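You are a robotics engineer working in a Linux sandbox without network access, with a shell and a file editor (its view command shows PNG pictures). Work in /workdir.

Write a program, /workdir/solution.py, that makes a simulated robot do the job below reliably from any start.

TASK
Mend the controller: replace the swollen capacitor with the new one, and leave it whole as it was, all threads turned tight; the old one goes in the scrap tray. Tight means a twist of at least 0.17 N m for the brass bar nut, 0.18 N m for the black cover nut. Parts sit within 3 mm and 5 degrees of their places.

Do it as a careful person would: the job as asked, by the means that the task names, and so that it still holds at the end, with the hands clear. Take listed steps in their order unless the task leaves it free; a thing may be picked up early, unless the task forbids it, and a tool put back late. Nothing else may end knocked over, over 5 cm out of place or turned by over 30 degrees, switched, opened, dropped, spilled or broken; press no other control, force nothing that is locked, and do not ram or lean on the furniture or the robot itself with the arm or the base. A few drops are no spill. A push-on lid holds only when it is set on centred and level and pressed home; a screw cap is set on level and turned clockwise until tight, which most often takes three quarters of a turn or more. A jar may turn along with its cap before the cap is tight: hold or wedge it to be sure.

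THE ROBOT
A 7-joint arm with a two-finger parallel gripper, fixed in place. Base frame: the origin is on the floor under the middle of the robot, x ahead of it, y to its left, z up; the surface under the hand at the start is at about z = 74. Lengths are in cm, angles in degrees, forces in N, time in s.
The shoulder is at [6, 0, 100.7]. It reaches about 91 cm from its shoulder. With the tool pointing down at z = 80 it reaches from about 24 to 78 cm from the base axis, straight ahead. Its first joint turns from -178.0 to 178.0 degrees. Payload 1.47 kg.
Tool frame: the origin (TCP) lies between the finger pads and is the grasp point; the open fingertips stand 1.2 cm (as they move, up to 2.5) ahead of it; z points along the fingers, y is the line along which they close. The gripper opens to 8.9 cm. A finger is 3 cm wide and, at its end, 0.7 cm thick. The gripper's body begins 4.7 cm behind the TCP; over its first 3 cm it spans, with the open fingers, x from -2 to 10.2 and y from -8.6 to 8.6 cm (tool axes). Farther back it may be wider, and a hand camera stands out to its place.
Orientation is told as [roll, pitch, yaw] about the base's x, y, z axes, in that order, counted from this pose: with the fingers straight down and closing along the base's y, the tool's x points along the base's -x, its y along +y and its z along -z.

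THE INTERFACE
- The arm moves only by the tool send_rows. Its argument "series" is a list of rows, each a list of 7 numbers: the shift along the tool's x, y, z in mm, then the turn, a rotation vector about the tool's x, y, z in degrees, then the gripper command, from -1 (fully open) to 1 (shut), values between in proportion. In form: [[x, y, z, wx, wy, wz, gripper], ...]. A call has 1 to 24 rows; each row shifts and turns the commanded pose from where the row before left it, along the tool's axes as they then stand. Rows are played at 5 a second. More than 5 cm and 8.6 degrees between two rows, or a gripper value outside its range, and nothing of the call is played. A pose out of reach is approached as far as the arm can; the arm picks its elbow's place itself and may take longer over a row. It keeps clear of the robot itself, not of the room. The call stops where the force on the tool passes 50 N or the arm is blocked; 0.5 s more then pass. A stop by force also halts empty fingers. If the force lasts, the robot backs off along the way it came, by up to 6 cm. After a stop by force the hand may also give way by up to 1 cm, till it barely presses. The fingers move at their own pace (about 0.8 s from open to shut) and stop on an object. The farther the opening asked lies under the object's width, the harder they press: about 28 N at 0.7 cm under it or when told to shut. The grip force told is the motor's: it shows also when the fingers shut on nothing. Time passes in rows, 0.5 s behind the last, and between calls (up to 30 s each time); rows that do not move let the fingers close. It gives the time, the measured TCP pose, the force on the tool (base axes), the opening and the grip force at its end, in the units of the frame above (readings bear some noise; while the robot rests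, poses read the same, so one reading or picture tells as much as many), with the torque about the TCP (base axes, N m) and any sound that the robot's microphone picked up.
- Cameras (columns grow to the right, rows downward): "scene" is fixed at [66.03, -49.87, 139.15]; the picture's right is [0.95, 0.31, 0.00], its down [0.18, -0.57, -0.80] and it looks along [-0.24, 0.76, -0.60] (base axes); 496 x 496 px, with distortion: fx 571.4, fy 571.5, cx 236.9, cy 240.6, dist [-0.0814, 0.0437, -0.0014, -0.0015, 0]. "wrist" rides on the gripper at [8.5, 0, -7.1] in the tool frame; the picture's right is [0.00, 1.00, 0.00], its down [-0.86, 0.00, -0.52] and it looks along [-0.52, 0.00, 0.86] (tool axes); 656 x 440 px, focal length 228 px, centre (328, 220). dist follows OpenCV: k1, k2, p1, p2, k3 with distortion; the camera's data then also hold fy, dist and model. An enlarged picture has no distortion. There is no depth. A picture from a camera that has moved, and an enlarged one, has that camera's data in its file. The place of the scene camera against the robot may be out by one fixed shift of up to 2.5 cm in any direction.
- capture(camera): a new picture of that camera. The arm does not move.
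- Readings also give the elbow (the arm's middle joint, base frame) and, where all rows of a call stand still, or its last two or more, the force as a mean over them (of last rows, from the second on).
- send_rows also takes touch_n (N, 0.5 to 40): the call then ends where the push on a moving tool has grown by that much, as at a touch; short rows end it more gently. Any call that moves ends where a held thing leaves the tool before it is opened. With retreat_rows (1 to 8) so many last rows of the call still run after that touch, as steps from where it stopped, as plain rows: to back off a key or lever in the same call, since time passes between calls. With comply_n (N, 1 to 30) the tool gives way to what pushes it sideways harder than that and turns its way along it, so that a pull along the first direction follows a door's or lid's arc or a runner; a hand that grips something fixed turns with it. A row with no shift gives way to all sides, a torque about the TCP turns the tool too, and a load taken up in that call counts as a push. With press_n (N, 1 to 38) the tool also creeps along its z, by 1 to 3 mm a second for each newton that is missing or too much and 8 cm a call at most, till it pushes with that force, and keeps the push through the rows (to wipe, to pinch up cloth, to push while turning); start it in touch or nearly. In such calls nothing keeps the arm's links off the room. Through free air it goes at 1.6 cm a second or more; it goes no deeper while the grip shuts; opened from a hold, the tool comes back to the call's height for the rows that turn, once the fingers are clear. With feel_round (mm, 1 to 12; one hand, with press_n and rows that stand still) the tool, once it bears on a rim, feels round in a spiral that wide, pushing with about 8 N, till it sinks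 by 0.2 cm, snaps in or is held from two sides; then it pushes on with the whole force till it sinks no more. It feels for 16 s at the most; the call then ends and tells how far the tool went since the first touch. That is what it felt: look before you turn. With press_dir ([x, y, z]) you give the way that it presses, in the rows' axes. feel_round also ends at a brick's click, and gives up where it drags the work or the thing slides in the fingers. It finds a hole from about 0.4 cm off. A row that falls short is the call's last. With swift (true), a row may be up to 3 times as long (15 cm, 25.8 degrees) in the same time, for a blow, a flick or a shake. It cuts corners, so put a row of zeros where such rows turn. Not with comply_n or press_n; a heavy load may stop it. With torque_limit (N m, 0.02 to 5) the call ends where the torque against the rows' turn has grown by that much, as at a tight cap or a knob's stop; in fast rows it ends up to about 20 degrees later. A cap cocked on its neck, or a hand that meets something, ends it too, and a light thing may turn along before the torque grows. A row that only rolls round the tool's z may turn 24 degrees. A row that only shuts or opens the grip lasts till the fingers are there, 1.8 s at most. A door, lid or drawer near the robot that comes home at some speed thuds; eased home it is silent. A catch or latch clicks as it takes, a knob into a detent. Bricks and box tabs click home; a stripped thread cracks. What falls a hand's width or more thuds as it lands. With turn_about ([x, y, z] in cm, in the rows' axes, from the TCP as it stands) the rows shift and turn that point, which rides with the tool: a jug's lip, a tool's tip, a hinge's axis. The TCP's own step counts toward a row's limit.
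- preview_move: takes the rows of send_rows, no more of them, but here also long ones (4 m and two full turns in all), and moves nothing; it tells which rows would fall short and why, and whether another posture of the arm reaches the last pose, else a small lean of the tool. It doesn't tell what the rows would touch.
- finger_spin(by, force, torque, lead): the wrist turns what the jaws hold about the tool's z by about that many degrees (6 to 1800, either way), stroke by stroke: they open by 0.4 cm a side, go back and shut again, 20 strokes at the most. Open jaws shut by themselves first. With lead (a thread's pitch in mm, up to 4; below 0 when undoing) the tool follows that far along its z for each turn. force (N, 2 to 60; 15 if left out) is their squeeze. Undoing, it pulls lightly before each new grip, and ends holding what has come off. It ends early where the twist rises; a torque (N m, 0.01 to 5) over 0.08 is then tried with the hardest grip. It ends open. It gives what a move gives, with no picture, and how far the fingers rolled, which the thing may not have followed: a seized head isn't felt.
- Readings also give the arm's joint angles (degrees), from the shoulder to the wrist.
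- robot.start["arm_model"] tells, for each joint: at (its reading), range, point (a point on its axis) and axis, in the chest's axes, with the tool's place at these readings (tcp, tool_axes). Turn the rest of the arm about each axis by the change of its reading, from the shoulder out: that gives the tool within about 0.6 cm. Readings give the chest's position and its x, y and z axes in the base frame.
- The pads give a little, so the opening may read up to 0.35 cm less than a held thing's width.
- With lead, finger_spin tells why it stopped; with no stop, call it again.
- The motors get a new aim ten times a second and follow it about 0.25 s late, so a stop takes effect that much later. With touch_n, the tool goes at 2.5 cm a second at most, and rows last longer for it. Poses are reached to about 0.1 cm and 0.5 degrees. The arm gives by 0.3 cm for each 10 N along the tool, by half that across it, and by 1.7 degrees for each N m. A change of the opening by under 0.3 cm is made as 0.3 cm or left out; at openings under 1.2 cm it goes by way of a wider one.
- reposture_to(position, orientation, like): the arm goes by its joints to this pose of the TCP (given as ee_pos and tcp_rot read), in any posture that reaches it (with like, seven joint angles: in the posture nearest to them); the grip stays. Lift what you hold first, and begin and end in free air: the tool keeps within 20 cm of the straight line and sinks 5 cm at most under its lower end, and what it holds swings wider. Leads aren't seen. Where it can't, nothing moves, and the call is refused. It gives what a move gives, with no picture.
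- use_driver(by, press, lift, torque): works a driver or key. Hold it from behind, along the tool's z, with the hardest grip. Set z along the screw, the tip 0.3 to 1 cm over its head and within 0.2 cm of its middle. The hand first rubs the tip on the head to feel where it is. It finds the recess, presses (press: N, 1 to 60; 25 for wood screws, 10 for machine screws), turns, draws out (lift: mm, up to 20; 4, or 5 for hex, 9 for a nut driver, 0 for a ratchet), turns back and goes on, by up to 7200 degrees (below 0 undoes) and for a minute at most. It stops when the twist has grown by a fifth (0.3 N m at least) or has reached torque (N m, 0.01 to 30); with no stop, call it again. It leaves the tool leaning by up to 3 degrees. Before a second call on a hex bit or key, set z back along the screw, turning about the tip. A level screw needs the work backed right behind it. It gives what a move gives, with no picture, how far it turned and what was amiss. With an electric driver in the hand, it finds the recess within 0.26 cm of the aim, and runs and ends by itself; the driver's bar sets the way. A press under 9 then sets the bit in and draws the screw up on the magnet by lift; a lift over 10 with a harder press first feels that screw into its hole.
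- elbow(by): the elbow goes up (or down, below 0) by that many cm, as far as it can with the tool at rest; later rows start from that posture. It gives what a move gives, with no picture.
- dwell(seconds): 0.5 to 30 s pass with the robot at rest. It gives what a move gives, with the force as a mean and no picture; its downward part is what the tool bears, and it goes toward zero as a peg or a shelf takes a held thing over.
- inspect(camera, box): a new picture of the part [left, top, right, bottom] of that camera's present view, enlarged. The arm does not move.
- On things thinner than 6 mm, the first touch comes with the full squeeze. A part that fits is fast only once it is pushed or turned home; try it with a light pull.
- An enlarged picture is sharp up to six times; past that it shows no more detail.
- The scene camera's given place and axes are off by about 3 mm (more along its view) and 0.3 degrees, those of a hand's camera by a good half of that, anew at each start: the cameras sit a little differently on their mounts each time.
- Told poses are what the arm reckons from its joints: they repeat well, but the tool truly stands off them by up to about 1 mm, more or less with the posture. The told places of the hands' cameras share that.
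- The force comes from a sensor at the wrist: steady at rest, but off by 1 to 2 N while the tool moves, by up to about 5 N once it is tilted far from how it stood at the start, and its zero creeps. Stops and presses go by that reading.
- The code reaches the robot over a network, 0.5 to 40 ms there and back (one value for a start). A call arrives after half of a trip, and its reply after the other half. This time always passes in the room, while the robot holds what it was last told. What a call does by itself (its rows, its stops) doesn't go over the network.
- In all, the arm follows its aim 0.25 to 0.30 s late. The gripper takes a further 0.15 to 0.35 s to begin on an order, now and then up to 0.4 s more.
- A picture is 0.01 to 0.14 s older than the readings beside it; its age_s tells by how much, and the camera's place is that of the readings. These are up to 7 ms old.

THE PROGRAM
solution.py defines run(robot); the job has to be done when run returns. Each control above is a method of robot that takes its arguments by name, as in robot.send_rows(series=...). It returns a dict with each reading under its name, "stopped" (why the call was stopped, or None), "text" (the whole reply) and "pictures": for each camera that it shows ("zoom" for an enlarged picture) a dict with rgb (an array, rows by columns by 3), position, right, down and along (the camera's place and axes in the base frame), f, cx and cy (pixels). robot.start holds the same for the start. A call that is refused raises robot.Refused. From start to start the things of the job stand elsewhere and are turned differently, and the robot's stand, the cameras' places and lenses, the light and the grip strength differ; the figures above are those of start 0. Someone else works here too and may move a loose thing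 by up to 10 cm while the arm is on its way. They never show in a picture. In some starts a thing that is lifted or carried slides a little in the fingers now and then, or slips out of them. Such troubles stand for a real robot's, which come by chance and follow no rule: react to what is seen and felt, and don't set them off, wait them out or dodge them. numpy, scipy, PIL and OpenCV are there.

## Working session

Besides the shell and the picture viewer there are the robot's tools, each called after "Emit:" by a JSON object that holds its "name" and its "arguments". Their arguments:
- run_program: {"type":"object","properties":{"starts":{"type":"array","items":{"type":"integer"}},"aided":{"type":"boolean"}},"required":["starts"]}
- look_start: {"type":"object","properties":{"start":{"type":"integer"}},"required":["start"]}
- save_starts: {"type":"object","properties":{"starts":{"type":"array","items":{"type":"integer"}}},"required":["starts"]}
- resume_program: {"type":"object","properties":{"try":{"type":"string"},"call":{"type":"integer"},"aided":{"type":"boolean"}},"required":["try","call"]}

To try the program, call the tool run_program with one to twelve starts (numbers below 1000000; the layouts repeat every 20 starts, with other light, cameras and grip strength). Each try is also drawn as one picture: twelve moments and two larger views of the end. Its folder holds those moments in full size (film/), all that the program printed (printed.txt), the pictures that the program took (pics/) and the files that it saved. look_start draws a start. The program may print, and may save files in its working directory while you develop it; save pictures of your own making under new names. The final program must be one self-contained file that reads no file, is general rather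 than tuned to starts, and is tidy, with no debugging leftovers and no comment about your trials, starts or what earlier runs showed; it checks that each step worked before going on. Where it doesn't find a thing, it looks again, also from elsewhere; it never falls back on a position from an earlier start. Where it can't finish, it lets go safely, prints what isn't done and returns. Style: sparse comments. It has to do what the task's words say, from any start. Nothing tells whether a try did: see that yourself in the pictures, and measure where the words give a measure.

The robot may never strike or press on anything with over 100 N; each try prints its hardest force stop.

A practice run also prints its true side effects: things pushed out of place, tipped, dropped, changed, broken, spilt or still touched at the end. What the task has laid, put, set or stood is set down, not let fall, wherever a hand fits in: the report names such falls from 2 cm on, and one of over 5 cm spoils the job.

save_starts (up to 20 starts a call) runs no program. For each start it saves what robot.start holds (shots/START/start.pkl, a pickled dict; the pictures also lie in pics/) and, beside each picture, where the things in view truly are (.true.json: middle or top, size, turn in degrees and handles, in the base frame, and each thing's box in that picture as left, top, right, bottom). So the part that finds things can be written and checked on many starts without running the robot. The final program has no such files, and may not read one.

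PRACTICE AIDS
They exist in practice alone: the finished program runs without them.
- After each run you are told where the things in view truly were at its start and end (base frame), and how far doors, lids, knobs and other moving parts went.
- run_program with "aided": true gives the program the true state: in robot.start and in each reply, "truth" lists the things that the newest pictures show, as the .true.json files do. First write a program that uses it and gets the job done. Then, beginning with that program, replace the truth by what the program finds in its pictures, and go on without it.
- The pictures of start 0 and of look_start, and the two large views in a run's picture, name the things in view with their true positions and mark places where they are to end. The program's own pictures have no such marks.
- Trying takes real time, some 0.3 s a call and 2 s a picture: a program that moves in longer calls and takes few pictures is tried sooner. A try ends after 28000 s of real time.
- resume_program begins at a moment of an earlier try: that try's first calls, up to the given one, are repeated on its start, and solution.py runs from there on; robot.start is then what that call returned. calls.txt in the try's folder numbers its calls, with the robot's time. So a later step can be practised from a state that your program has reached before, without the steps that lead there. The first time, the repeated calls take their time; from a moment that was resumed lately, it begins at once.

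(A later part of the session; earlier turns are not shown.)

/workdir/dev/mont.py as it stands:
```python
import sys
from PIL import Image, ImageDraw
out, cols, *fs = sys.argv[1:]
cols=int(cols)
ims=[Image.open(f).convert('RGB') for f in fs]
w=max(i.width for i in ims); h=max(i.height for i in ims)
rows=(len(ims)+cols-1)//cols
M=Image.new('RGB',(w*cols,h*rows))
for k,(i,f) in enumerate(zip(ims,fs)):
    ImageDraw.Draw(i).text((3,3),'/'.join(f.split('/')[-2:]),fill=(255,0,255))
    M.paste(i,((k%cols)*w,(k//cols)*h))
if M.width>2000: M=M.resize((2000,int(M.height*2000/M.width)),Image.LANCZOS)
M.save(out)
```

```bash
cd /workdir; cd runs/011_start0; cut -c1-230 printed.txt | grep -vE "^(chest|elbow|joint|finger_f|grip_w|time_s|ee_pos|tcp_rot)"; python3 ../../dev/mont.py ../../pics/a.png 2 c0.png c0s.png c1.png c1s.png
```

```text
stroke t 381.0 [43.14, 21.3, 84.38] [-0.1, 0.1, -177.1] err [-0.3 -0.1  0.2] [ 0.1 -0.1 -0.1] F [0.3, 0.7, -0.1] T [-0.09, 0.04, 0.0] w 2.48 28.0 j7 27.6 
stroke t 385.1 [43.14, 21.3, 84.37] [-0.1, 0.1, -177.2] err [-0.3 -0.1  0.4] [ 0.1 -0.1 -0.2] F [-0.3, 0.3, 2.7] T [-0.1, 0.07, 0.03] w 2.48 27.9 j7 27.8 
stroke t 389.0 [43.11, 21.3, 84.19] [-0.1, 0.0, -177.2] err [-0.6 -0.1 -1.2] [ 0.1  0.  -0.2] F [-2.3, -0.3, 0.7] T [-0.04, 0.02, 0.02] w 2.48 28.0 j7 27.8 
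stroke t 392.7 [43.16, 21.31, 84.22] [-0.1, 0.0, -177.1] err [-0.1  0.  -0.7] [ 0.1  0.  -0.1] F [0.5, 0.3, 0.0] T [-0.05, 0.04, 0.02] w 2.44 28.0 j7 27.7 
stroke t 396.7 [43.15, 21.3, 84.2] [-0.1, 0.0, -177.2] err [-0.2 -0.1 -0.6] [ 0.1  0.  -0.2] F [-0.2, 0.1, 2.6] T [-0.08, 0.08, 0.02] w 2.44 27.8 j7 27.8 
stroke t 400.6 [43.15, 21.31, 84.14] [-0.1, 0.0, -177.1] err [-0.2  0.  -1. ] [ 0.1  0.  -0.1] F [0.4, 0.3, 0.1] T [-0.06, 0.04, 0.01] w 2.48 28.1 j7 27.8 
stroke t 404.8 [43.12, 21.3, 84.14] [-0.1, 0.0, -177.1] err [-0.5 -0.1 -0.8] [ 0.1  0.  -0.1] F [-0.2, 0.1, 2.6] T [-0.08, 0.07, 0.02] w 2.48 28.1 j7 27.8 
stroke t 408.5 [43.11, 21.32, 84.07] [-0.1, 0.0, -177.2] err [-0.6  0.1 -1.2] [ 0.1  0.  -0.2] F [0.3, 0.6, -0.1] T [-0.08, 0.03, 0.03] w 2.48 28.0 j7 27.9 
stroke t 412.3 [43.15, 21.32, 84.04] [0.0, 0.0, -177.1] err [-0.2  0.1 -1.3] [ 0.   0.  -0.1] F [0.5, 0.1, -0.1] T [-0.05, 0.03, 0.01] w 2.44 27.9 j7 27.9 
stroke t 416.6 [43.14, 21.32, 84.03] [0.0, 0.0, -177.4] err [-0.3  0.1 -1.2] [ 0.   0.  -0.4] F [-0.2, -0.1, 2.6] T [-0.08, 0.06, 0.02] w 2.4 28.3 j7 28.2 
stroke t 421.0 [43.13, 21.32, 83.96] [0.0, 0.0, -177.0] err [-0.4  0.1 -1.6] [0. 0. 0.] F [0.2, 0.4, 0.1] T [-0.06, 0.03, 0.02] w 2.48 28.3 j7 27.8 
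stroke t 424.7 [43.11, 21.32, 83.94] [0.0, 0.0, -177.2] err [-0.6  0.1 -1.6] [ 0.   0.  -0.2] F [-0.2, -0.2, 2.8] T [-0.04, 0.08, 0.02] w 2.48 28.1 j7 28.0 
stroke t 428.7 [43.12, 21.33, 83.86] [0.0, -0.1, -177.0] err [-0.5  0.2 -2.2] [-0.   0.1 -0. ] F [0.3, 0.5, 0.1] T [-0.05, 0.02, 0.01] w 2.48 28.2 j7 27.8 
stroke t 432.2 [43.12, 21.33, 83.83] [0.0, -0.1, -177.2] err [-0.5  0.2 -2.2] [-0.   0.1 -0.2] F [0.3, 0.5, 0.1] T [-0.05, 0.03, 0.01] w 2.48 28.4 j7 28.0 
stroke t 436.6 [43.12, 21.31, 83.76] [0.0, 0.0, -177.2] err [-0.5  0.  -2.7] [ 0.   0.  -0.2] F [0.2, 0.4, 0.1] T [-0.06, 0.01, 0.02] w 2.4 27.9 j7 28.2 
stroke t 440.3 [43.12, 21.31, 83.76] [0.1, 0.0, -176.9] err [-0.5  0.  -2.5] [-0.1 -0.   0.1] F [0.4, 0.4, 0.2] T [-0.06, 0.05, -0.01] w 2.44 27.6 j7 27.9 
stroke t 444.0 [43.14, 21.3, 83.66] [0.1, 0.0, -123.2] err [0. 0. 0.] [0. 0. 0.] F [0.3, 0.3, 0.0] T [-0.02, 0.04, 0.01] w 2.48 27.9 j7 -25.5 stopped in row 9: the torque grew by the amount asked; the c
force: [0.3, 0.3, 0.0]
ft_torque: [-0.02, 0.04, 0.01]
stopped in row 9: the torque grew by the amount asked; the commanded pose is now the measured one
   TRUE brass bar nut [43.1, 21.3, 81.9] -7.0 0 [81.0, 82.7]
   TRUE controller chassis [48.7, 23.8, 80.1] -45.0 0 [74.9, 85.3]
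dwell t 445.0 [43.14, 21.3, 83.66] [0.1, 0.0, -123.3] err [0. 0. 0.] [ 0.   0.  -0.1] F [0.29, 0.19, 0.06] T [-0.03, 0.03, 0.01] w 2.48 28.6 j7 -25.4 
nudge t 446.2 [43.14, 21.3, 83.66] [0.1, 0.0, -124.8] err [0. 0. 0.] [-0.   0.  -0.1] F [0.39, 0.21, -0.04] T [-0.04, 0.05, 0.02] w 2.48 28.0 j7 -24.0 
nudge t 447.3 [43.14, 21.3, 83.66] [0.1, 0.0, -126.3] err [0. 0. 0.] [-0.   0.  -0.1] F [0.45, 0.47, 0.02] T [-0.08, 0.04, 0.01] w 2.48 28.1 j7 -22.5 
nudge t 448.5 [43.14, 21.3, 83.66] [0.1, 0.0, -127.9] err [0. 0. 0.] [-0.   0.  -0.2] F [0.36, 0.42, 0.0] T [-0.06, 0.03, 0.01] w 2.48 28.2 j7 -20.8 
nudge t 449.6 [43.14, 21.3, 83.66] [0.1, 0.0, -129.6] err [0. 0. 0.] [-0.   0.  -0.4] F [0.38, 0.47, 0.02] T [-0.07, 0.03, 0.01] w 2.48 28.3 j7 -19.2 
nudge t 450.8 [43.14, 21.3, 83.66] [0.1, 0.0, -131.0] err [0. 0. 0.] [-0.   0.  -0.3] F [0.34, 0.3, 0.05] T [-0.06, 0.03, 0.0] w 2.48 28.3 j7 -17.8 
nudge t 451.9 [43.14, 21.3, 83.66] [0.1, 0.0, -132.5] err [0. 0. 0.] [-0.   0.  -0.3] F [0.27, 0.4, 0.1] T [-0.05, 0.01, 0.0] w 2.48 27.5 j7 -16.3 
nudge t 453.1 [43.14, 21.3, 83.66] [0.1, 0.0, -134.0] err [0. 0. 0.] [-0.   0.  -0.3] F [0.26, 0.37, -0.08] T [-0.05, 0.03, 0.01] w 2.48 27.8 j7 -14.8 
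nudge t 454.2 [43.14, 21.3, 83.66] [0.1, 0.0, -135.4] err [0. 0. 0.] [-0.   0.  -0.2] F [0.31, 0.48, -0.05] T [-0.06, 0.02, 0.01] w 2.48 27.9 j7 -13.4 
nudge t 455.4 [43.14, 21.3, 83.66] [0.1, 0.0, -137.1] err [0. 0. 0.] [-0.   0.  -0.4] F [0.3, 0.44, 0.09] T [-0.06, 0.02, 0.01] w 2.48 28.3 j7 -11.7 
nudge t 456.5 [43.14, 21.3, 83.66] [0.1, 0.0, -138.3] err [0. 0. 0.] [-0.   0.  -0.1] F [0.41, 0.4, 0.07] T [-0.06, 0.05, 0.01] w 2.48 27.3 j7 -10.5 
nudge t 457.6 [43.14, 21.3, 83.66] [0.1, 0.0, -139.8] err [0. 0. 0.] [-0.   0.  -0.1] F [0.35, 0.52, 0.1] T [-0.07, 0.05, 0.01] w 2.48 28.3 j7 -9.0 
nudge t 458.8 [43.14, 21.3, 83.66] [0.1, 0.0, -141.4] err [0. 0. 0.] [-0.   0.  -0.2] F [0.23, 0.46, 0.04] T [-0.07, 0.02, 0.02] w 2.48 28.0 j7 -7.4 
force: [0.2, 0.5, 0.1]
mean force: [0.23, 0.46, 0.04]
ft_torque: [-0.07, 0.02, 0.02]
   TRUE brass bar nut [43.1, 21.3, 81.9] -25.0 0 [81.0, 82.7]
   TRUE controller chassis [48.7, 23.8, 80.1] -45.0 0 [74.9, 85.3]
grip t 460.0 [43.14, 21.3, 83.66] [0.1, 0.0, -141.4] err [0. 0. 0.] [-0.   0.  -0.2] F [0.22, 0.44, 0.02] T [-0.07, 0.03, 0.0] w 3.16 0.0 j7 -7.4 
move t 461.3 [43.13, 21.34, 91.75] [0.1, 0.1, -141.5] err [-0.1  0.4  0.9] [ 0.  -0.1 -0.3] F [0.1, 0.4, 0.0] T [-0.07, 0.02, -0.01] w 3.16 0.0 j7 -9.7 
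move t 464.4 [29.64, 43.01, 92.1] [-0.1, -0.2, -45.3] err [0.3 1.2 1. ] [-0.2 -0.1 -0.3] F [0.3, 0.2, 0.1] T [-0.04, 0.04, 0.01] w 3.16 0.1 j7 -69.8 
move t 467.0 [29.68, 42.97, 86.97] [-0.2, -0.1, -45.2] err [0.7 0.8 0.7] [-0.2  0.1 -0.2] F [0.2, 0.4, 0.1] T [-0.08, 0.03, 0.0] w 3.16 0.0 j7 -67.6 
grip t 468.3 [29.67, 42.95, 86.94] [-0.3, -0.1, -45.2] err [0.6 0.6 0.4] [-0.3  0.1 -0.2] F [-0.3, 0.06, 0.23] T [-0.28, -0.22, -0.17] w 1.4 28.2 j7 -67.6 
move t 470.5 [29.68, 42.96, 98.58] [-0.2, 0.0, -45.3] err [0.7 0.7 0.8] [-0.1  0.1 -0.3] F [0.0, 0.4, -2.7] T [-0.04, 0.05, -0.01] w 1.4 27.7 j7 -72.0 
move t 472.8 [47.3, 25.25, 98.61] [-0.2, 0.1, -45.2] err [0.1 0.4 1.1] [-0.1  0.2 -0.2] F [0.4, 0.4, -2.5] T [-0.03, 0.08, 0.0] w 1.4 27.6 j7 -102.8 
move t 476.7 [47.23, 25.18, 90.48] [-0.2, 0.1, -45.3] err [-0.6 -0.3 -0.2] [-0.1  0.2 -0.3] F [0.3, 0.5, -2.7] T [-0.04, 0.1, -0.01] w 1.4 27.7 j7 -101.6 
move t 481.0 [47.35, 25.17, 87.52] [-0.1, -0.1, -45.1] err [ 0.6 -0.4  0. ] [-0.1  0.  -0.1] F [0.8, 0.1, -2.3] T [-0.05, -0.04, 0.1] w 1.4 27.6 j7 -100.9 stopped in row 18: the force on the tool changed by as much 
grip t 482.4 [47.32, 25.25, 87.51] [-0.1, -0.1, -45.1] err [ 0.3  0.4 -0.1] [-0.1  0.  -0.1] F [0.27, 0.0, -0.38] T [-0.06, 0.01, 0.0] w 2.96 0.0 j7 -100.8 
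move t 483.5 [47.28, 25.2, 92.03] [-0.1, -0.1, -45.1] err [-0.1 -0.1  0.3] [-0.1  0.  -0.1] F [0.4, 0.6, 0.0] T [-0.09, 0.06, 0.0] w 2.96 0.0 j7 -101.9 
   TRUE controller cover [48.7, 23.8, 81.1] -45.0 0 [75.5, 86.7]
   TRUE black cover nut [25.3, 28.7, 75.9] -56.0 0 [74.9, 76.9]
   TRUE controller chassis [48.7, 23.8, 80.1] -45.0 0 [74.9, 85.3]
move t 486.4 [25.48, 28.95, 92.08] [-0.1, -0.1, -45.1] err [1.1 2.  0.8] [-0.1  0.  -0.1] F [0.5, 0.4, 0.0] T [-0.07, 0.06, 0.0] w 4.36 0.0 j7 -88.6 
move t 492.7 [25.44, 28.9, 77.84] [-0.1, -0.1, -45.2] err [0.7 1.5 0.4] [-0.1  0.  -0.2] F [0.2, 0.3, -0.1] T [-0.05, 0.03, 0.0] w 4.36 0.0 j7 -78.4 
grip t 494.0 [25.48, 28.97, 77.83] [-0.1, -0.1, -45.1] err [1.1 2.2 0.3] [-0.1  0.  -0.1] F [0.3, 0.44, 0.1] T [-0.08, 0.01, 0.0] w 3.12 28.1 j7 -78.3 
move t 495.7 [25.4, 28.91, 90.1] [-0.1, -0.1, -45.1] err [0.3 1.6 1. ] [-0.1  0.  -0.1] F [0.3, 0.4, -0.1] T [-0.07, 0.03, 0.0] w 3.12 28.2 j7 -88.0 
move t 499.1 [52.53, 19.99, 90.07] [-0.1, -0.1, -45.1] err [-0.6  0.8  0.7] [-0.1  0.  -0.1] F [0.2, 0.4, -0.3] T [-0.08, 0.03, 0.0] w 3.12 28.1 j7 -109.6 
roll t 500.0 [52.51, 20.0, 90.0] [-0.2, -0.1, -5.0] err [-0.8  0.9  0. ] [-0.2 -0.1 -0.4] F [0.4, 0.3, -0.2] T [-0.06, 0.04, 0.0] w 3.12 27.9 j7 -149.0 
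move t 502.9 [52.56, 19.93, 88.03] [0.0, -0.1, -5.1] err [-0.3  0.2  0. ] [-0.  -0.1 -0.5] F [0.6, 0.1, 0.5] T [-0.05, 0.03, 0.0] w 3.12 27.8 j7 -148.6 stopped in row 12: the force on the tool changed by as much 
   TRUE black cover nut [52.6, 19.9, 86.1] -19.0 0 [85.1, 87.1]
turn t 507.6 [52.6, 19.91, 87.95] [-0.2, 0.0, 61.0] err [ 0.1 -0.  -0.8] [-0.1 -0.2 -0.4] F [-0.9, -1.6, 4.6] T [-0.1, 0.03, 0.03] w 3.08 27.9 j7 139.7 
   TRUE black cover nut [52.6, 19.9, 86.0] 47.0 0 [85.0, 87.0]
grip t 509.2 [52.6, 19.9, 87.94] [-0.1, 0.0, 60.8] err [ 0.  -0.1 -0.1] [ 0.   0.1 -0.2] F [0.31, 0.45, 0.2] T [-0.09, 0.01, 0.01] w 4.0 0.0 j7 139.8 
roll t 512.4 [52.55, 19.98, 87.81] [0.1, 0.0, 1.3] err [-0.5  0.7 -1.4] [0.2 0.2 0.3] F [0.3, 0.4, -0.1] T [-0.07, 0.04, 0.0] w 4.0 0.0 j7 -153.8 
grip t 513.5 [52.57, 19.92, 87.81] [0.0, 0.0, 1.2] err [-0.3  0.1 -1.4] [0.1 0.2 0.2] F [0.11, -0.75, 0.28] T [-0.12, 0.04, 0.0] w 3.08 28.1 j7 -153.8 
roll t 518.4 [52.59, 19.91, 87.72] [0.0, 0.1, 60.7] err [-0.1  0.  -1.5] [ 0.   0.2 -0.3] F [0.7, -1.9, 2.9] T [-0.08, 0.03, 0.03] w 3.08 28.3 j7 140.5 
grip t 519.5 [52.55, 19.99, 87.61] [0.0, 0.1, 61.2] err [-0.5  0.8 -2.6] [0.  0.2 0.2] F [0.5, -0.28, 0.93] T [-0.06, 0.04, 0.0] w 4.0 0.1 j7 140.1 
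roll t 522.8 [52.57, 19.97, 87.65] [0.0, -0.1, 1.4] err [-0.3  0.6 -2.2] [0.1 0.1 0.4] F [0.2, 0.4, 0.2] T [-0.07, 0.03, 0.01] w 4.0 0.1 j7 -154.0 
grip t 523.9 [52.54, 19.95, 87.68] [-0.1, -0.1, 0.9] err [-0.6  0.4 -1.9] [-0.   0.1 -0.1] F [0.05, -0.17, 0.32] T [-0.1, 0.03, -0.01] w 3.08 27.6 j7 -153.4 
roll t 528.2 [52.55, 19.9, 87.57] [0.0, 0.0, 60.9] err [-0.5 -0.1 -2.1] [ 0.1  0.2 -0.1] F [0.4, -1.8, 3.0] T [-0.07, 0.02, 0.03] w 3.08 27.1 j7 140.0 
grip t 529.4 [52.59, 19.99, 87.47] [0.1, 0.1, 61.1] err [-0.1  0.8 -3.1] [0.1 0.3 0.1] F [0.27, -0.39, 1.14] T [-0.06, 0.01, 0.01] w 4.0 0.1 j7 139.8 
roll t 532.5 [52.57, 20.04, 87.42] [-0.1, 0.3, 1.3] err [-0.3  1.3 -3.6] [-0.   0.5  0.3] F [0.2, 0.5, 0.3] T [-0.06, 0.02, 0.0] w 4.0 0.1 j7 -153.8 
grip t 533.9 [52.58, 19.96, 87.56] [-0.1, 0.1, 1.2] err [-0.2  0.5 -2.2] [-0.   0.3  0.2] F [-0.06, -0.14, 0.61] T [-0.12, 0.02, 0.01] w 3.08 27.8 j7 -153.8 
roll t 538.6 [52.57, 19.92, 87.47] [-0.2, 0.1, 60.9] err [-0.3  0.1 -2.3] [-0.1  0.  -0.1] F [0.8, -1.4, 2.9] T [-0.07, 0.02, 0.03] w 3.08 27.9 j7 140.0 
grip t 539.8 [52.56, 20.02, 87.36] [-0.1, 0.1, 60.9] err [-0.4  1.1 -3.4] [-0.   0.1 -0.1] F [0.4, -0.22, 0.98] T [-0.05, 0.03, 0.01] w 4.0 0.0 j7 140.2 
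roll t 542.9 [52.58, 19.97, 87.36] [0.1, -0.1, 1.2] err [-0.2  0.6 -3.4] [0.2 0.1 0.2] F [0.2, 0.4, 0.1] T [-0.07, 0.03, 0.0] w 4.0 0.0 j7 -153.8 
grip t 544.3 [52.58, 19.95, 87.37] [0.1, -0.1, 1.1] err [-0.2  0.4 -3.3] [0.2 0.1 0.1] F [0.26, 0.22, 0.23] T [-0.11, 0.02, 0.01] w 3.08 27.9 j7 -153.8 
roll t 548.2 [52.61, 19.92, 87.28] [0.1, -0.1, 61.0] err [ 0.1  0.1 -3.4] [0.2 0.2 0. ] F [0.0, 0.4, 0.2] T [-0.05, 0.03, 0.02] w 3.08 28.2 j7 139.6 
grip t 549.4 [52.61, 19.92, 87.29] [0.1, -0.1, 61.0] err [ 0.1  0.1 -3.3] [0.2 0.2 0. ] F [0.14, 0.45, 0.2] T [-0.07, 0.02, 0.01] w 4.0 0.1 j7 139.6 
roll t 552.6 [52.51, 20.0, 87.26] [0.0, -0.1, 1.4] err [-0.9  0.9 -3.6] [0.1 0.1 0.4] F [0.2, 0.5, 0.2] T [-0.09, 0.04, 0.0] w 4.0 0.0 j7 -153.8 
grip t 554.0 [52.52, 19.95, 87.28] [-0.1, -0.1, 1.3] err [-0.8  0.4 -3.4] [-0.   0.1  0.3] F [0.26, -0.22, 0.42] T [-0.11, 0.04, -0.01] w 3.08 28.3 j7 -153.8 
roll t 559.5 [52.55, 19.91, 87.22] [-0.1, 0.0, 60.9] err [-0.5  0.  -3.1] [ 0.   0.1 -0.1] F [0.7, -2.1, 2.9] T [-0.06, 0.06, 0.03] w 3.08 27.8 j7 139.8 
grip t 560.7 [52.55, 19.99, 87.12] [-0.1, 0.0, 61.1] err [-0.5  0.8 -4.1] [0.  0.1 0.1] F [0.45, -0.5, 1.09] T [-0.07, 0.04, 0.0] w 4.0 0.0 j7 139.7 
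roll t 564.0 [52.51, 20.01, 87.12] [0.0, 0.0, 1.1] err [-0.9  1.  -4.1] [0.1 0.2 0.1] F [0.3, 0.4, 0.2] T [-0.05, 0.05, 0.0] w 4.0 0.1 j7 -153.4 
grip t 565.3 [52.52, 19.95, 87.13] [-0.1, 0.0, 1.0] err [-0.8  0.4 -4. ] [-0.   0.2 -0. ] F [0.23, -0.43, 0.33] T [-0.11, 0.03, -0.01] w 3.08 28.1 j7 -153.4 
roll t 570.9 [52.56, 19.9, 87.04] [-0.1, 0.1, 61.0] err [-0.4 -0.1 -4.1] [-0.   0.1 -0. ] F [0.0, -2.3, 2.1] T [-0.07, 0.08, 0.02] w 3.08 27.8 j7 139.8 
grip t 571.8 [52.53, 20.0, 86.92] [-0.1, 0.1, 61.0] err [-0.7  0.9 -5.3] [-0.   0.1 -0. ] F [0.25, -0.43, 0.71] T [-0.05, 0.04, 0.0] w 4.0 0.0 j7 139.9 
roll t 575.0 [52.57, 19.98, 86.94] [-0.1, -0.2, 1.3] err [-0.3  0.7 -5.1] [ 0.  -0.   0.3] F [0.6, 0.3, 0.2] T [-0.05, 0.09, 0.0] w 4.0 0.0 j7 -153.4 
grip t 576.3 [52.58, 19.94, 87.0] [0.0, -0.2, 1.2] err [-0.2  0.3 -4.5] [ 0.1 -0.   0.2] F [0.23, -0.08, 0.83] T [-0.03, 0.07, 0.0] w 3.08 27.8 j7 -153.4 
roll t 577.3 [52.58, 19.95, 87.0] [-0.1, -0.1, -14.8] err [0. 0. 0.] [0. 0. 0.] F [0.7, 0.1, 0.7] T [-0.08, 0.08, 0.02] w 3.08 27.3 j7 -137.8 stopped in row 3: the torque grew by the amount asked; the c
force: [0.7, 0.1, 0.7]
ft_torque: [-0.08, 0.08, 0.02]
stopped in row 3: the torque grew by the amount asked; the commanded pose is now the measured one
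dwell t 578.3 [52.58, 19.95, 87.0] [-0.1, -0.1, -14.8] err [0. 0. 0.] [0. 0. 0.] F [0.61, 0.33, 0.53] T [-0.09, 0.05, 0.03] w 3.08 28.2 j7 -137.8 
nudge t 579.4 [52.58, 19.95, 87.0] [-0.1, -0.1, -16.3] err [0. 0. 0.] [-0.  0. -0.] F [0.43, 0.46, 0.15] T [-0.08, 0.03, 0.01] w 3.08 27.9 j7 -136.3 
nudge t 580.6 [52.58, 19.95, 87.0] [-0.1, -0.1, -17.8] err [0. 0. 0.] [-0.  0. -0.] F [0.18, 0.39, 0.21] T [-0.06, 0.01, 0.02] w 3.08 28.8 j7 -134.9 
nudge t 581.7 [52.58, 19.95, 87.0] [-0.1, -0.1, -19.2] err [0. 0. 0.] [-0.   0.   0.1] F [0.16, 0.41, 0.17] T [-0.06, 0.0, 0.01] w 3.08 28.3 j7 -133.5 
nudge t 582.9 [52.58, 19.95, 87.0] [-0.1, -0.1, -20.9] err [0. 0. 0.] [-0.   0.  -0.1] F [0.12, 0.43, 0.2] T [-0.06, 0.01, 0.01] w 3.08 28.0 j7 -131.8 
nudge t 584.0 [52.58, 19.95, 87.0] [-0.1, -0.1, -22.1] err [0. 0. 0.] [-0.   0.   0.2] F [0.2, 0.41, 0.19] T [-0.05, 0.02, 0.02] w 3.08 27.7 j7 -130.7 
nudge t 585.2 [52.58, 19.95, 87.0] [-0.1, -0.1, -23.6] err [0. 0. 0.] [-0.   0.   0.2] F [0.22, 0.53, 0.19] T [-0.07, 0.04, 0.01] w 3.08 27.9 j7 -129.2 
nudge t 586.3 [52.58, 19.95, 87.0] [-0.1, -0.1, -25.2] err [0. 0. 0.] [-0.   0.   0.1] F [0.22, 0.46, 0.19] T [-0.05, 0.02, 0.02] w 3.08 27.9 j7 -127.6 
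nudge t 587.5 [52.58, 19.95, 87.0] [-0.1, -0.1, -26.9] err [0. 0. 0.] [-0.   0.  -0.1] F [0.14, 0.42, 0.22] T [-0.06, 0.02, 0.01] w 3.08 27.5 j7 -126.0 
nudge t 588.6 [52.58, 19.95, 87.0] [-0.1, -0.1, -28.0] err [0. 0. 0.] [-0.   0.   0.3] F [0.27, 0.36, 0.18] T [-0.07, 0.04, 0.03] w 3.08 27.5 j7 -124.9 
nudge t 589.8 [52.58, 19.95, 87.0] [-0.1, -0.1, -29.7] err [0. 0. 0.] [-0.   0.   0.1] F [0.34, 0.35, 0.15] T [-0.05, 0.05, 0.01] w 3.08 28.4 j7 -123.2 
nudge t 590.9 [52.58, 19.95, 87.0] [-0.1, -0.1, -31.2] err [0. 0. 0.] [-0.   0.   0.1] F [0.4, 0.2, 0.27] T [-0.05, 0.04, 0.02] w 3.08 27.7 j7 -121.8 
nudge t 592.0 [52.58, 19.95, 87.0] [-0.1, -0.1, -32.6] err [0. 0. 0.] [-0.   0.   0.2] F [0.24, 0.29, 0.21] T [-0.04, 0.02, 0.01] w 3.08 27.7 j7 -120.4 
   TRUE black cover nut [52.6, 19.9, 85.5] 11.0 0 [84.5, 86.5]
   TRUE controller chassis [48.7, 23.8, 80.1] -45.0 0 [74.9, 85.3]
grip t 593.2 [52.58, 19.95, 87.0] [-0.1, -0.1, -32.7] err [0. 0. 0.] [-0.   0.   0.1] F [0.22, 0.34, 0.24] T [-0.05, 0.03, 0.0] w 4.4 0.0 j7 -120.4 
move t 594.6 [52.58, 19.97, 96.93] [0.0, -0.1, -32.7] err [ 0.   0.2 -0.7] [ 0.1 -0.   0.1] F [0.3, 0.2, -0.1] T [-0.03, 0.03, 0.01] w 4.36 0.1 j7 -122.3 
```

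View /workdir/pics/a.png

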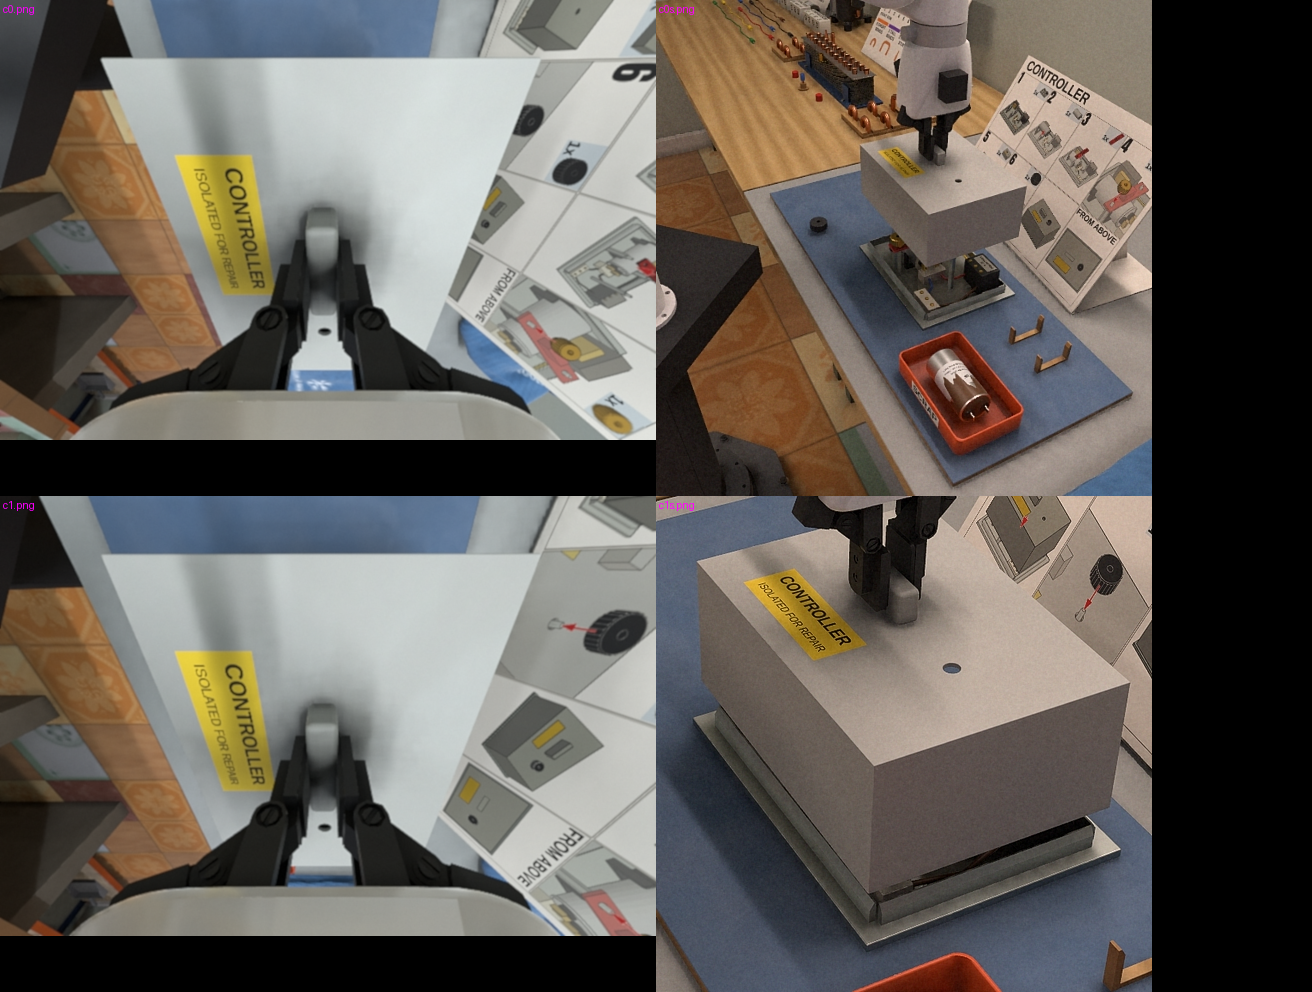

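```bash
cd /workdir; ls; ls runs; cat dev/lib1.py; cat dev/ex1.py; echo ------; sed -n '/def run/,$p' solution.py
```

```text
dev
pics
runs
shots
solution.py
start0
002_start0
003_start0
004_start0
005_start0
006_start0
007_start0
008_start0
009_start0
010_start0
011_start0
import numpy as np, cv2, pickle
from scipy.spatial.transform import Rotation as Rot

R0 = np.diag([-1.0, 1.0, -1.0])
def rot_of(rpy): return Rot.from_euler('xyz', rpy, degrees=True).as_matrix() @ R0
def down(yaw): return rot_of([0, 0, yaw])
def Rz(a): return Rot.from_euler('z', a, degrees=True).as_matrix()
def rv(w): return Rot.from_rotvec(w, degrees=True).as_matrix()
def width(w): return float(np.clip(1 - 2 * w / 8.9, -1, 1))

class Arm:
    def __init__(s, robot):
        s.r = robot; s.take(robot.start); s.sync(); s.g = 1.0 if robot.start['finger_force'] > 5 else width(robot.start['grip_width'])
    def take(s, rep):
        if 'ee_pos' in rep:
            s.last = rep
            s.p = np.array(rep['ee_pos'], float); s.R = rot_of(rep['tcp_rot'])
        return rep
    def sync(s): s.cp, s.cR = s.p.copy(), s.R.copy()
    def send(s, rows, tag='', **kw):
        rows = [[float(v) for v in r] for r in rows]
        p0 = s.cp.copy()
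        rep = s.take(s.r.send_rows(series=rows, **kw))
        for r in rows:
            s.cp = s.cp + s.cR @ np.array(r[:3]) / 10; s.cR = s.cR @ rv(r[3:6])
        if rep['stopped']:
            d = s.cp - p0
            if 'row\'s line' in rep['stopped'] and np.linalg.norm(d) > 1e-6 and not np.any(np.array(rows)[:, 3:6].round(0)):
                d /= np.linalg.norm(d); s.cp = p0 + d * (d @ (s.p - p0))
            else: s.sync()
        if tag is not None: s.show(tag)
        return rep
    def rows(s, p, R, g, step=3.0, astep=8.0):
        d = np.array(p) - s.cp
        w = Rot.from_matrix(s.cR.T @ R).as_rotvec(degrees=True)
        n = int(max(1, np.ceil(np.linalg.norm(d) / step), np.ceil(np.linalg.norm(w) / astep)))
        out = []; Rc = s.cR.copy(); dR = rv(w / n)
        for i in range(n):
            out.append([*(Rc.T @ d / n * 10), *(w / n), g]); Rc = Rc @ dR
        return out
    def move(s, p, R=None, g=None, step=3.0, tag='move', still=0, **kw):
        R = s.cR if R is None else R
        if g is not None: s.g = g
        while True:
            rows = s.rows(p, R, s.g, step) + [[0] * 6 + [s.g]] * still
            rep = s.send(rows[:24], tag, **kw)
            if len(rows) <= 24 or rep['stopped']: break
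        return rep
    def roll(s, by, rise=0, astep=24, **kw):
        n = int(np.ceil(abs(by) / astep))
        return s.send([[0, 0, -rise * 10 / n, 0, 0, by / n, s.g]] * n, 'roll', **kw)
    def grip(s, g):
        s.g = g
        return s.send([[0, 0, 0, 0, 0, 0, g]], 'grip')
    def dwell(s, t=0.5):
        rep = s.take(s.r.dwell(seconds=t)); s.show('dwell'); return rep
    def show(s, tag):
        r = s.last
        e = (s.p - s.cp) * 10; ew = Rot.from_matrix(s.R @ s.cR.T).as_rotvec(degrees=True)
        print(tag, 't', r.get('time_s'), r.get('ee_pos'), r.get('tcp_rot'), 'err', e.round(1), ew.round(1), 'F', r.get('mean force', r.get('force')), 'T', r.get('ft_torque'), 'w', r.get('grip_width'), r.get('finger_force'), 'j7', r.get('joint angles')[6], (r.get('stopped') or '')[:60], *[f'{k}={r[k]}' for k in r if 'sound' in k or 'hear' in k])
    def save(s, name, pic):
        cv2.imwrite(name + '.png', pic['rgb'][:, :, ::-1])
        pickle.dump(dict(pic, tcp=s.p, tcpR=s.R), open(name + '.pkl', 'wb'))
    def zoom(s, name, cam, box):
        rep = s.r.inspect(camera=cam, box=[int(v) for v in box])
        s.save(name, rep['pictures']['zoom']); return rep
    def cap(s, name, cam='wrist'):
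        rep = s.r.capture(camera=cam)
        s.save(name, rep['pictures'][cam]); return rep
    def look(s, name, P, half=60):
        q = s.R.T @ (P - s.p) - [8.5, 0, -7.14]
        z = q @ [-0.5177, 0, 0.8556]
        u = 328 + 227.6 * q[1] / z; v = 220 + 227.6 * (q @ [-0.8556, 0, -0.5177]) / z
        return s.zoom(name, 'wrist', [max(0, u - half * 1.49), max(0, v - half), min(656, u + half * 1.49), min(440, v + half)])
    def tr(s, *ns):
        seen = {}
        for cam in ('scene',):
            for t in s.r.capture(camera=cam)['truth']:
                if any(n in t['name'] for n in ns) and 'centre' in t: seen[t['name']] = t
        for t in seen.values(): print('   TRUE', t['name'], t['centre'], t['yaw'], t['tilt'], t['foot_top_z'])

c = np.array([48.7, 23.8, 0]); yaw = -45
K = lambda x, y, z: c + Rz(yaw) @ np.array([x, y, z])
D = down(yaw)
def j7(a): return a.last['joint angles'][6]
def turn_to(a, ang):
    by = (yaw + ang - a.last['tcp_rot'][2]) * -1
    by = (by + 180) % 360 - 180
    if j7(a) + by > 170: by -= 360
    if j7(a) + by < -170: by += 360
    if abs(by) > 1: a.roll(by)
def undo(a, gap, name):
    for k in range(10):
        a.grip(1)
        by = -160 - j7(a)
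        a.roll(by, rise=-by / 3600)
        p = a.cp.copy()
        rep = a.move(p + [0, 0, 0.4], step=0.1, touch_n=4, tag='pull')
        a.tr(name)
        if not rep['stopped']: return
        a.move(p)
        a.grip(width(gap))
        a.roll(160 - j7(a))
def put(a, x, y, z, w, R=D):
    a.move(K(x, y, z + 1), R, touch_n=15)
    a.move(K(x, y, z - 1), R, step=0.2, touch_n=2)
    a.grip(width(w))
def stroke(a, by, gap, rise):
    n = 4
    z = [0] * 6
    rows = [z + [width(gap)]] + [[0, 0, 0, 0, 0, -by / n, width(gap)]] * n + [z + [1]] + [[0, 0, -rise * 10 / n, 0, 0, by / n, 1]] * n
    a.g = 1
    return rows
------
def run(robot):
    a = Arm(robot)
    a.cp = K(-2.2, -5.7, a.p[2]); a.cp[:2] = a.p[:2]; a.cR = down(yaw - 132)
    z = [0] * 6
    for k in range(30):
        rep = a.send(stroke(a, 84, 3.1, -84 / 3600), 'stroke', torque_limit=0.08)
        if rep['stopped']: print(rep['text']); break
    a.tr('brass', 'chassis')
    a.dwell()
    for k in range(12):
        rep = a.send([[0, 0, 0, 0, 0, 1.5, 1]] + [z + [1]] * 2, 'nudge')
        if abs(rep['ft_torque'][2]) > 0.25: break
    print(rep['text'])
    a.tr('brass', 'chassis')
    a.grip(width(3.2))
    a.move(a.cp + [0, 0, 8])
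    a.move(K(-27, 0, 92), D, g=width(3))
    a.move(K(-27, 0, 86.9), D, touch_n=5)
    a.grip(1)
    a.move(K(-27, 0, 98.5), D, step=1.5)
    a.move(K(-2, 0, 98.5), D)
    a.cap('c0'); a.cap('c0s', 'scene')
    a.move(K(-2, 0, 90.5), D, touch_n=4)
    a.cap('c1'); a.zoom('c1s', 'scene', [195, 165, 365, 345])
    a.move(K(-2, 0, 87), D, step=0.2, touch_n=4)
    a.grip(width(3))
    a.move(K(-2, 0, 92), D)
    a.tr('cover', 'chassis')
    a.move(K(-20, -13, 92), D, g=width(4.4))
    a.move(K(-20, -13, 77.8), D, touch_n=5)
    a.grip(1)
    a.move(K(-20, -13, 90), D)
    a.move(K(5.5, 0, 90), D)
    a.roll(-150 - j7(a))
    a.move(K(5.5, 0, 87), step=0.2, touch_n=2)
    a.tr('black')
    rep = a.send([[0, 0, 0, 0, 0, 21, 1]] * 14, 'turn', press_n=4, torque_limit=0.08); a.sync()
    a.tr('black')
    for k in range(8):
        a.grip(width(4)); a.roll(-300); a.grip(1)
        rep = a.roll(300, rise=-300 / 3600, torque_limit=0.08)
        if rep['stopped']: print(rep['text']); break
    a.dwell()
    for k in range(12):
        rep = a.send([[0, 0, 0, 0, 0, 1.5, 1]] + [z + [1]] * 2, 'nudge')
        if abs(rep['ft_torque'][2]) > 0.25: break
    a.tr('black', 'chassis')
    a.grip(width(4.4))
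    a.move(a.cp + [0, 0, 10])
```

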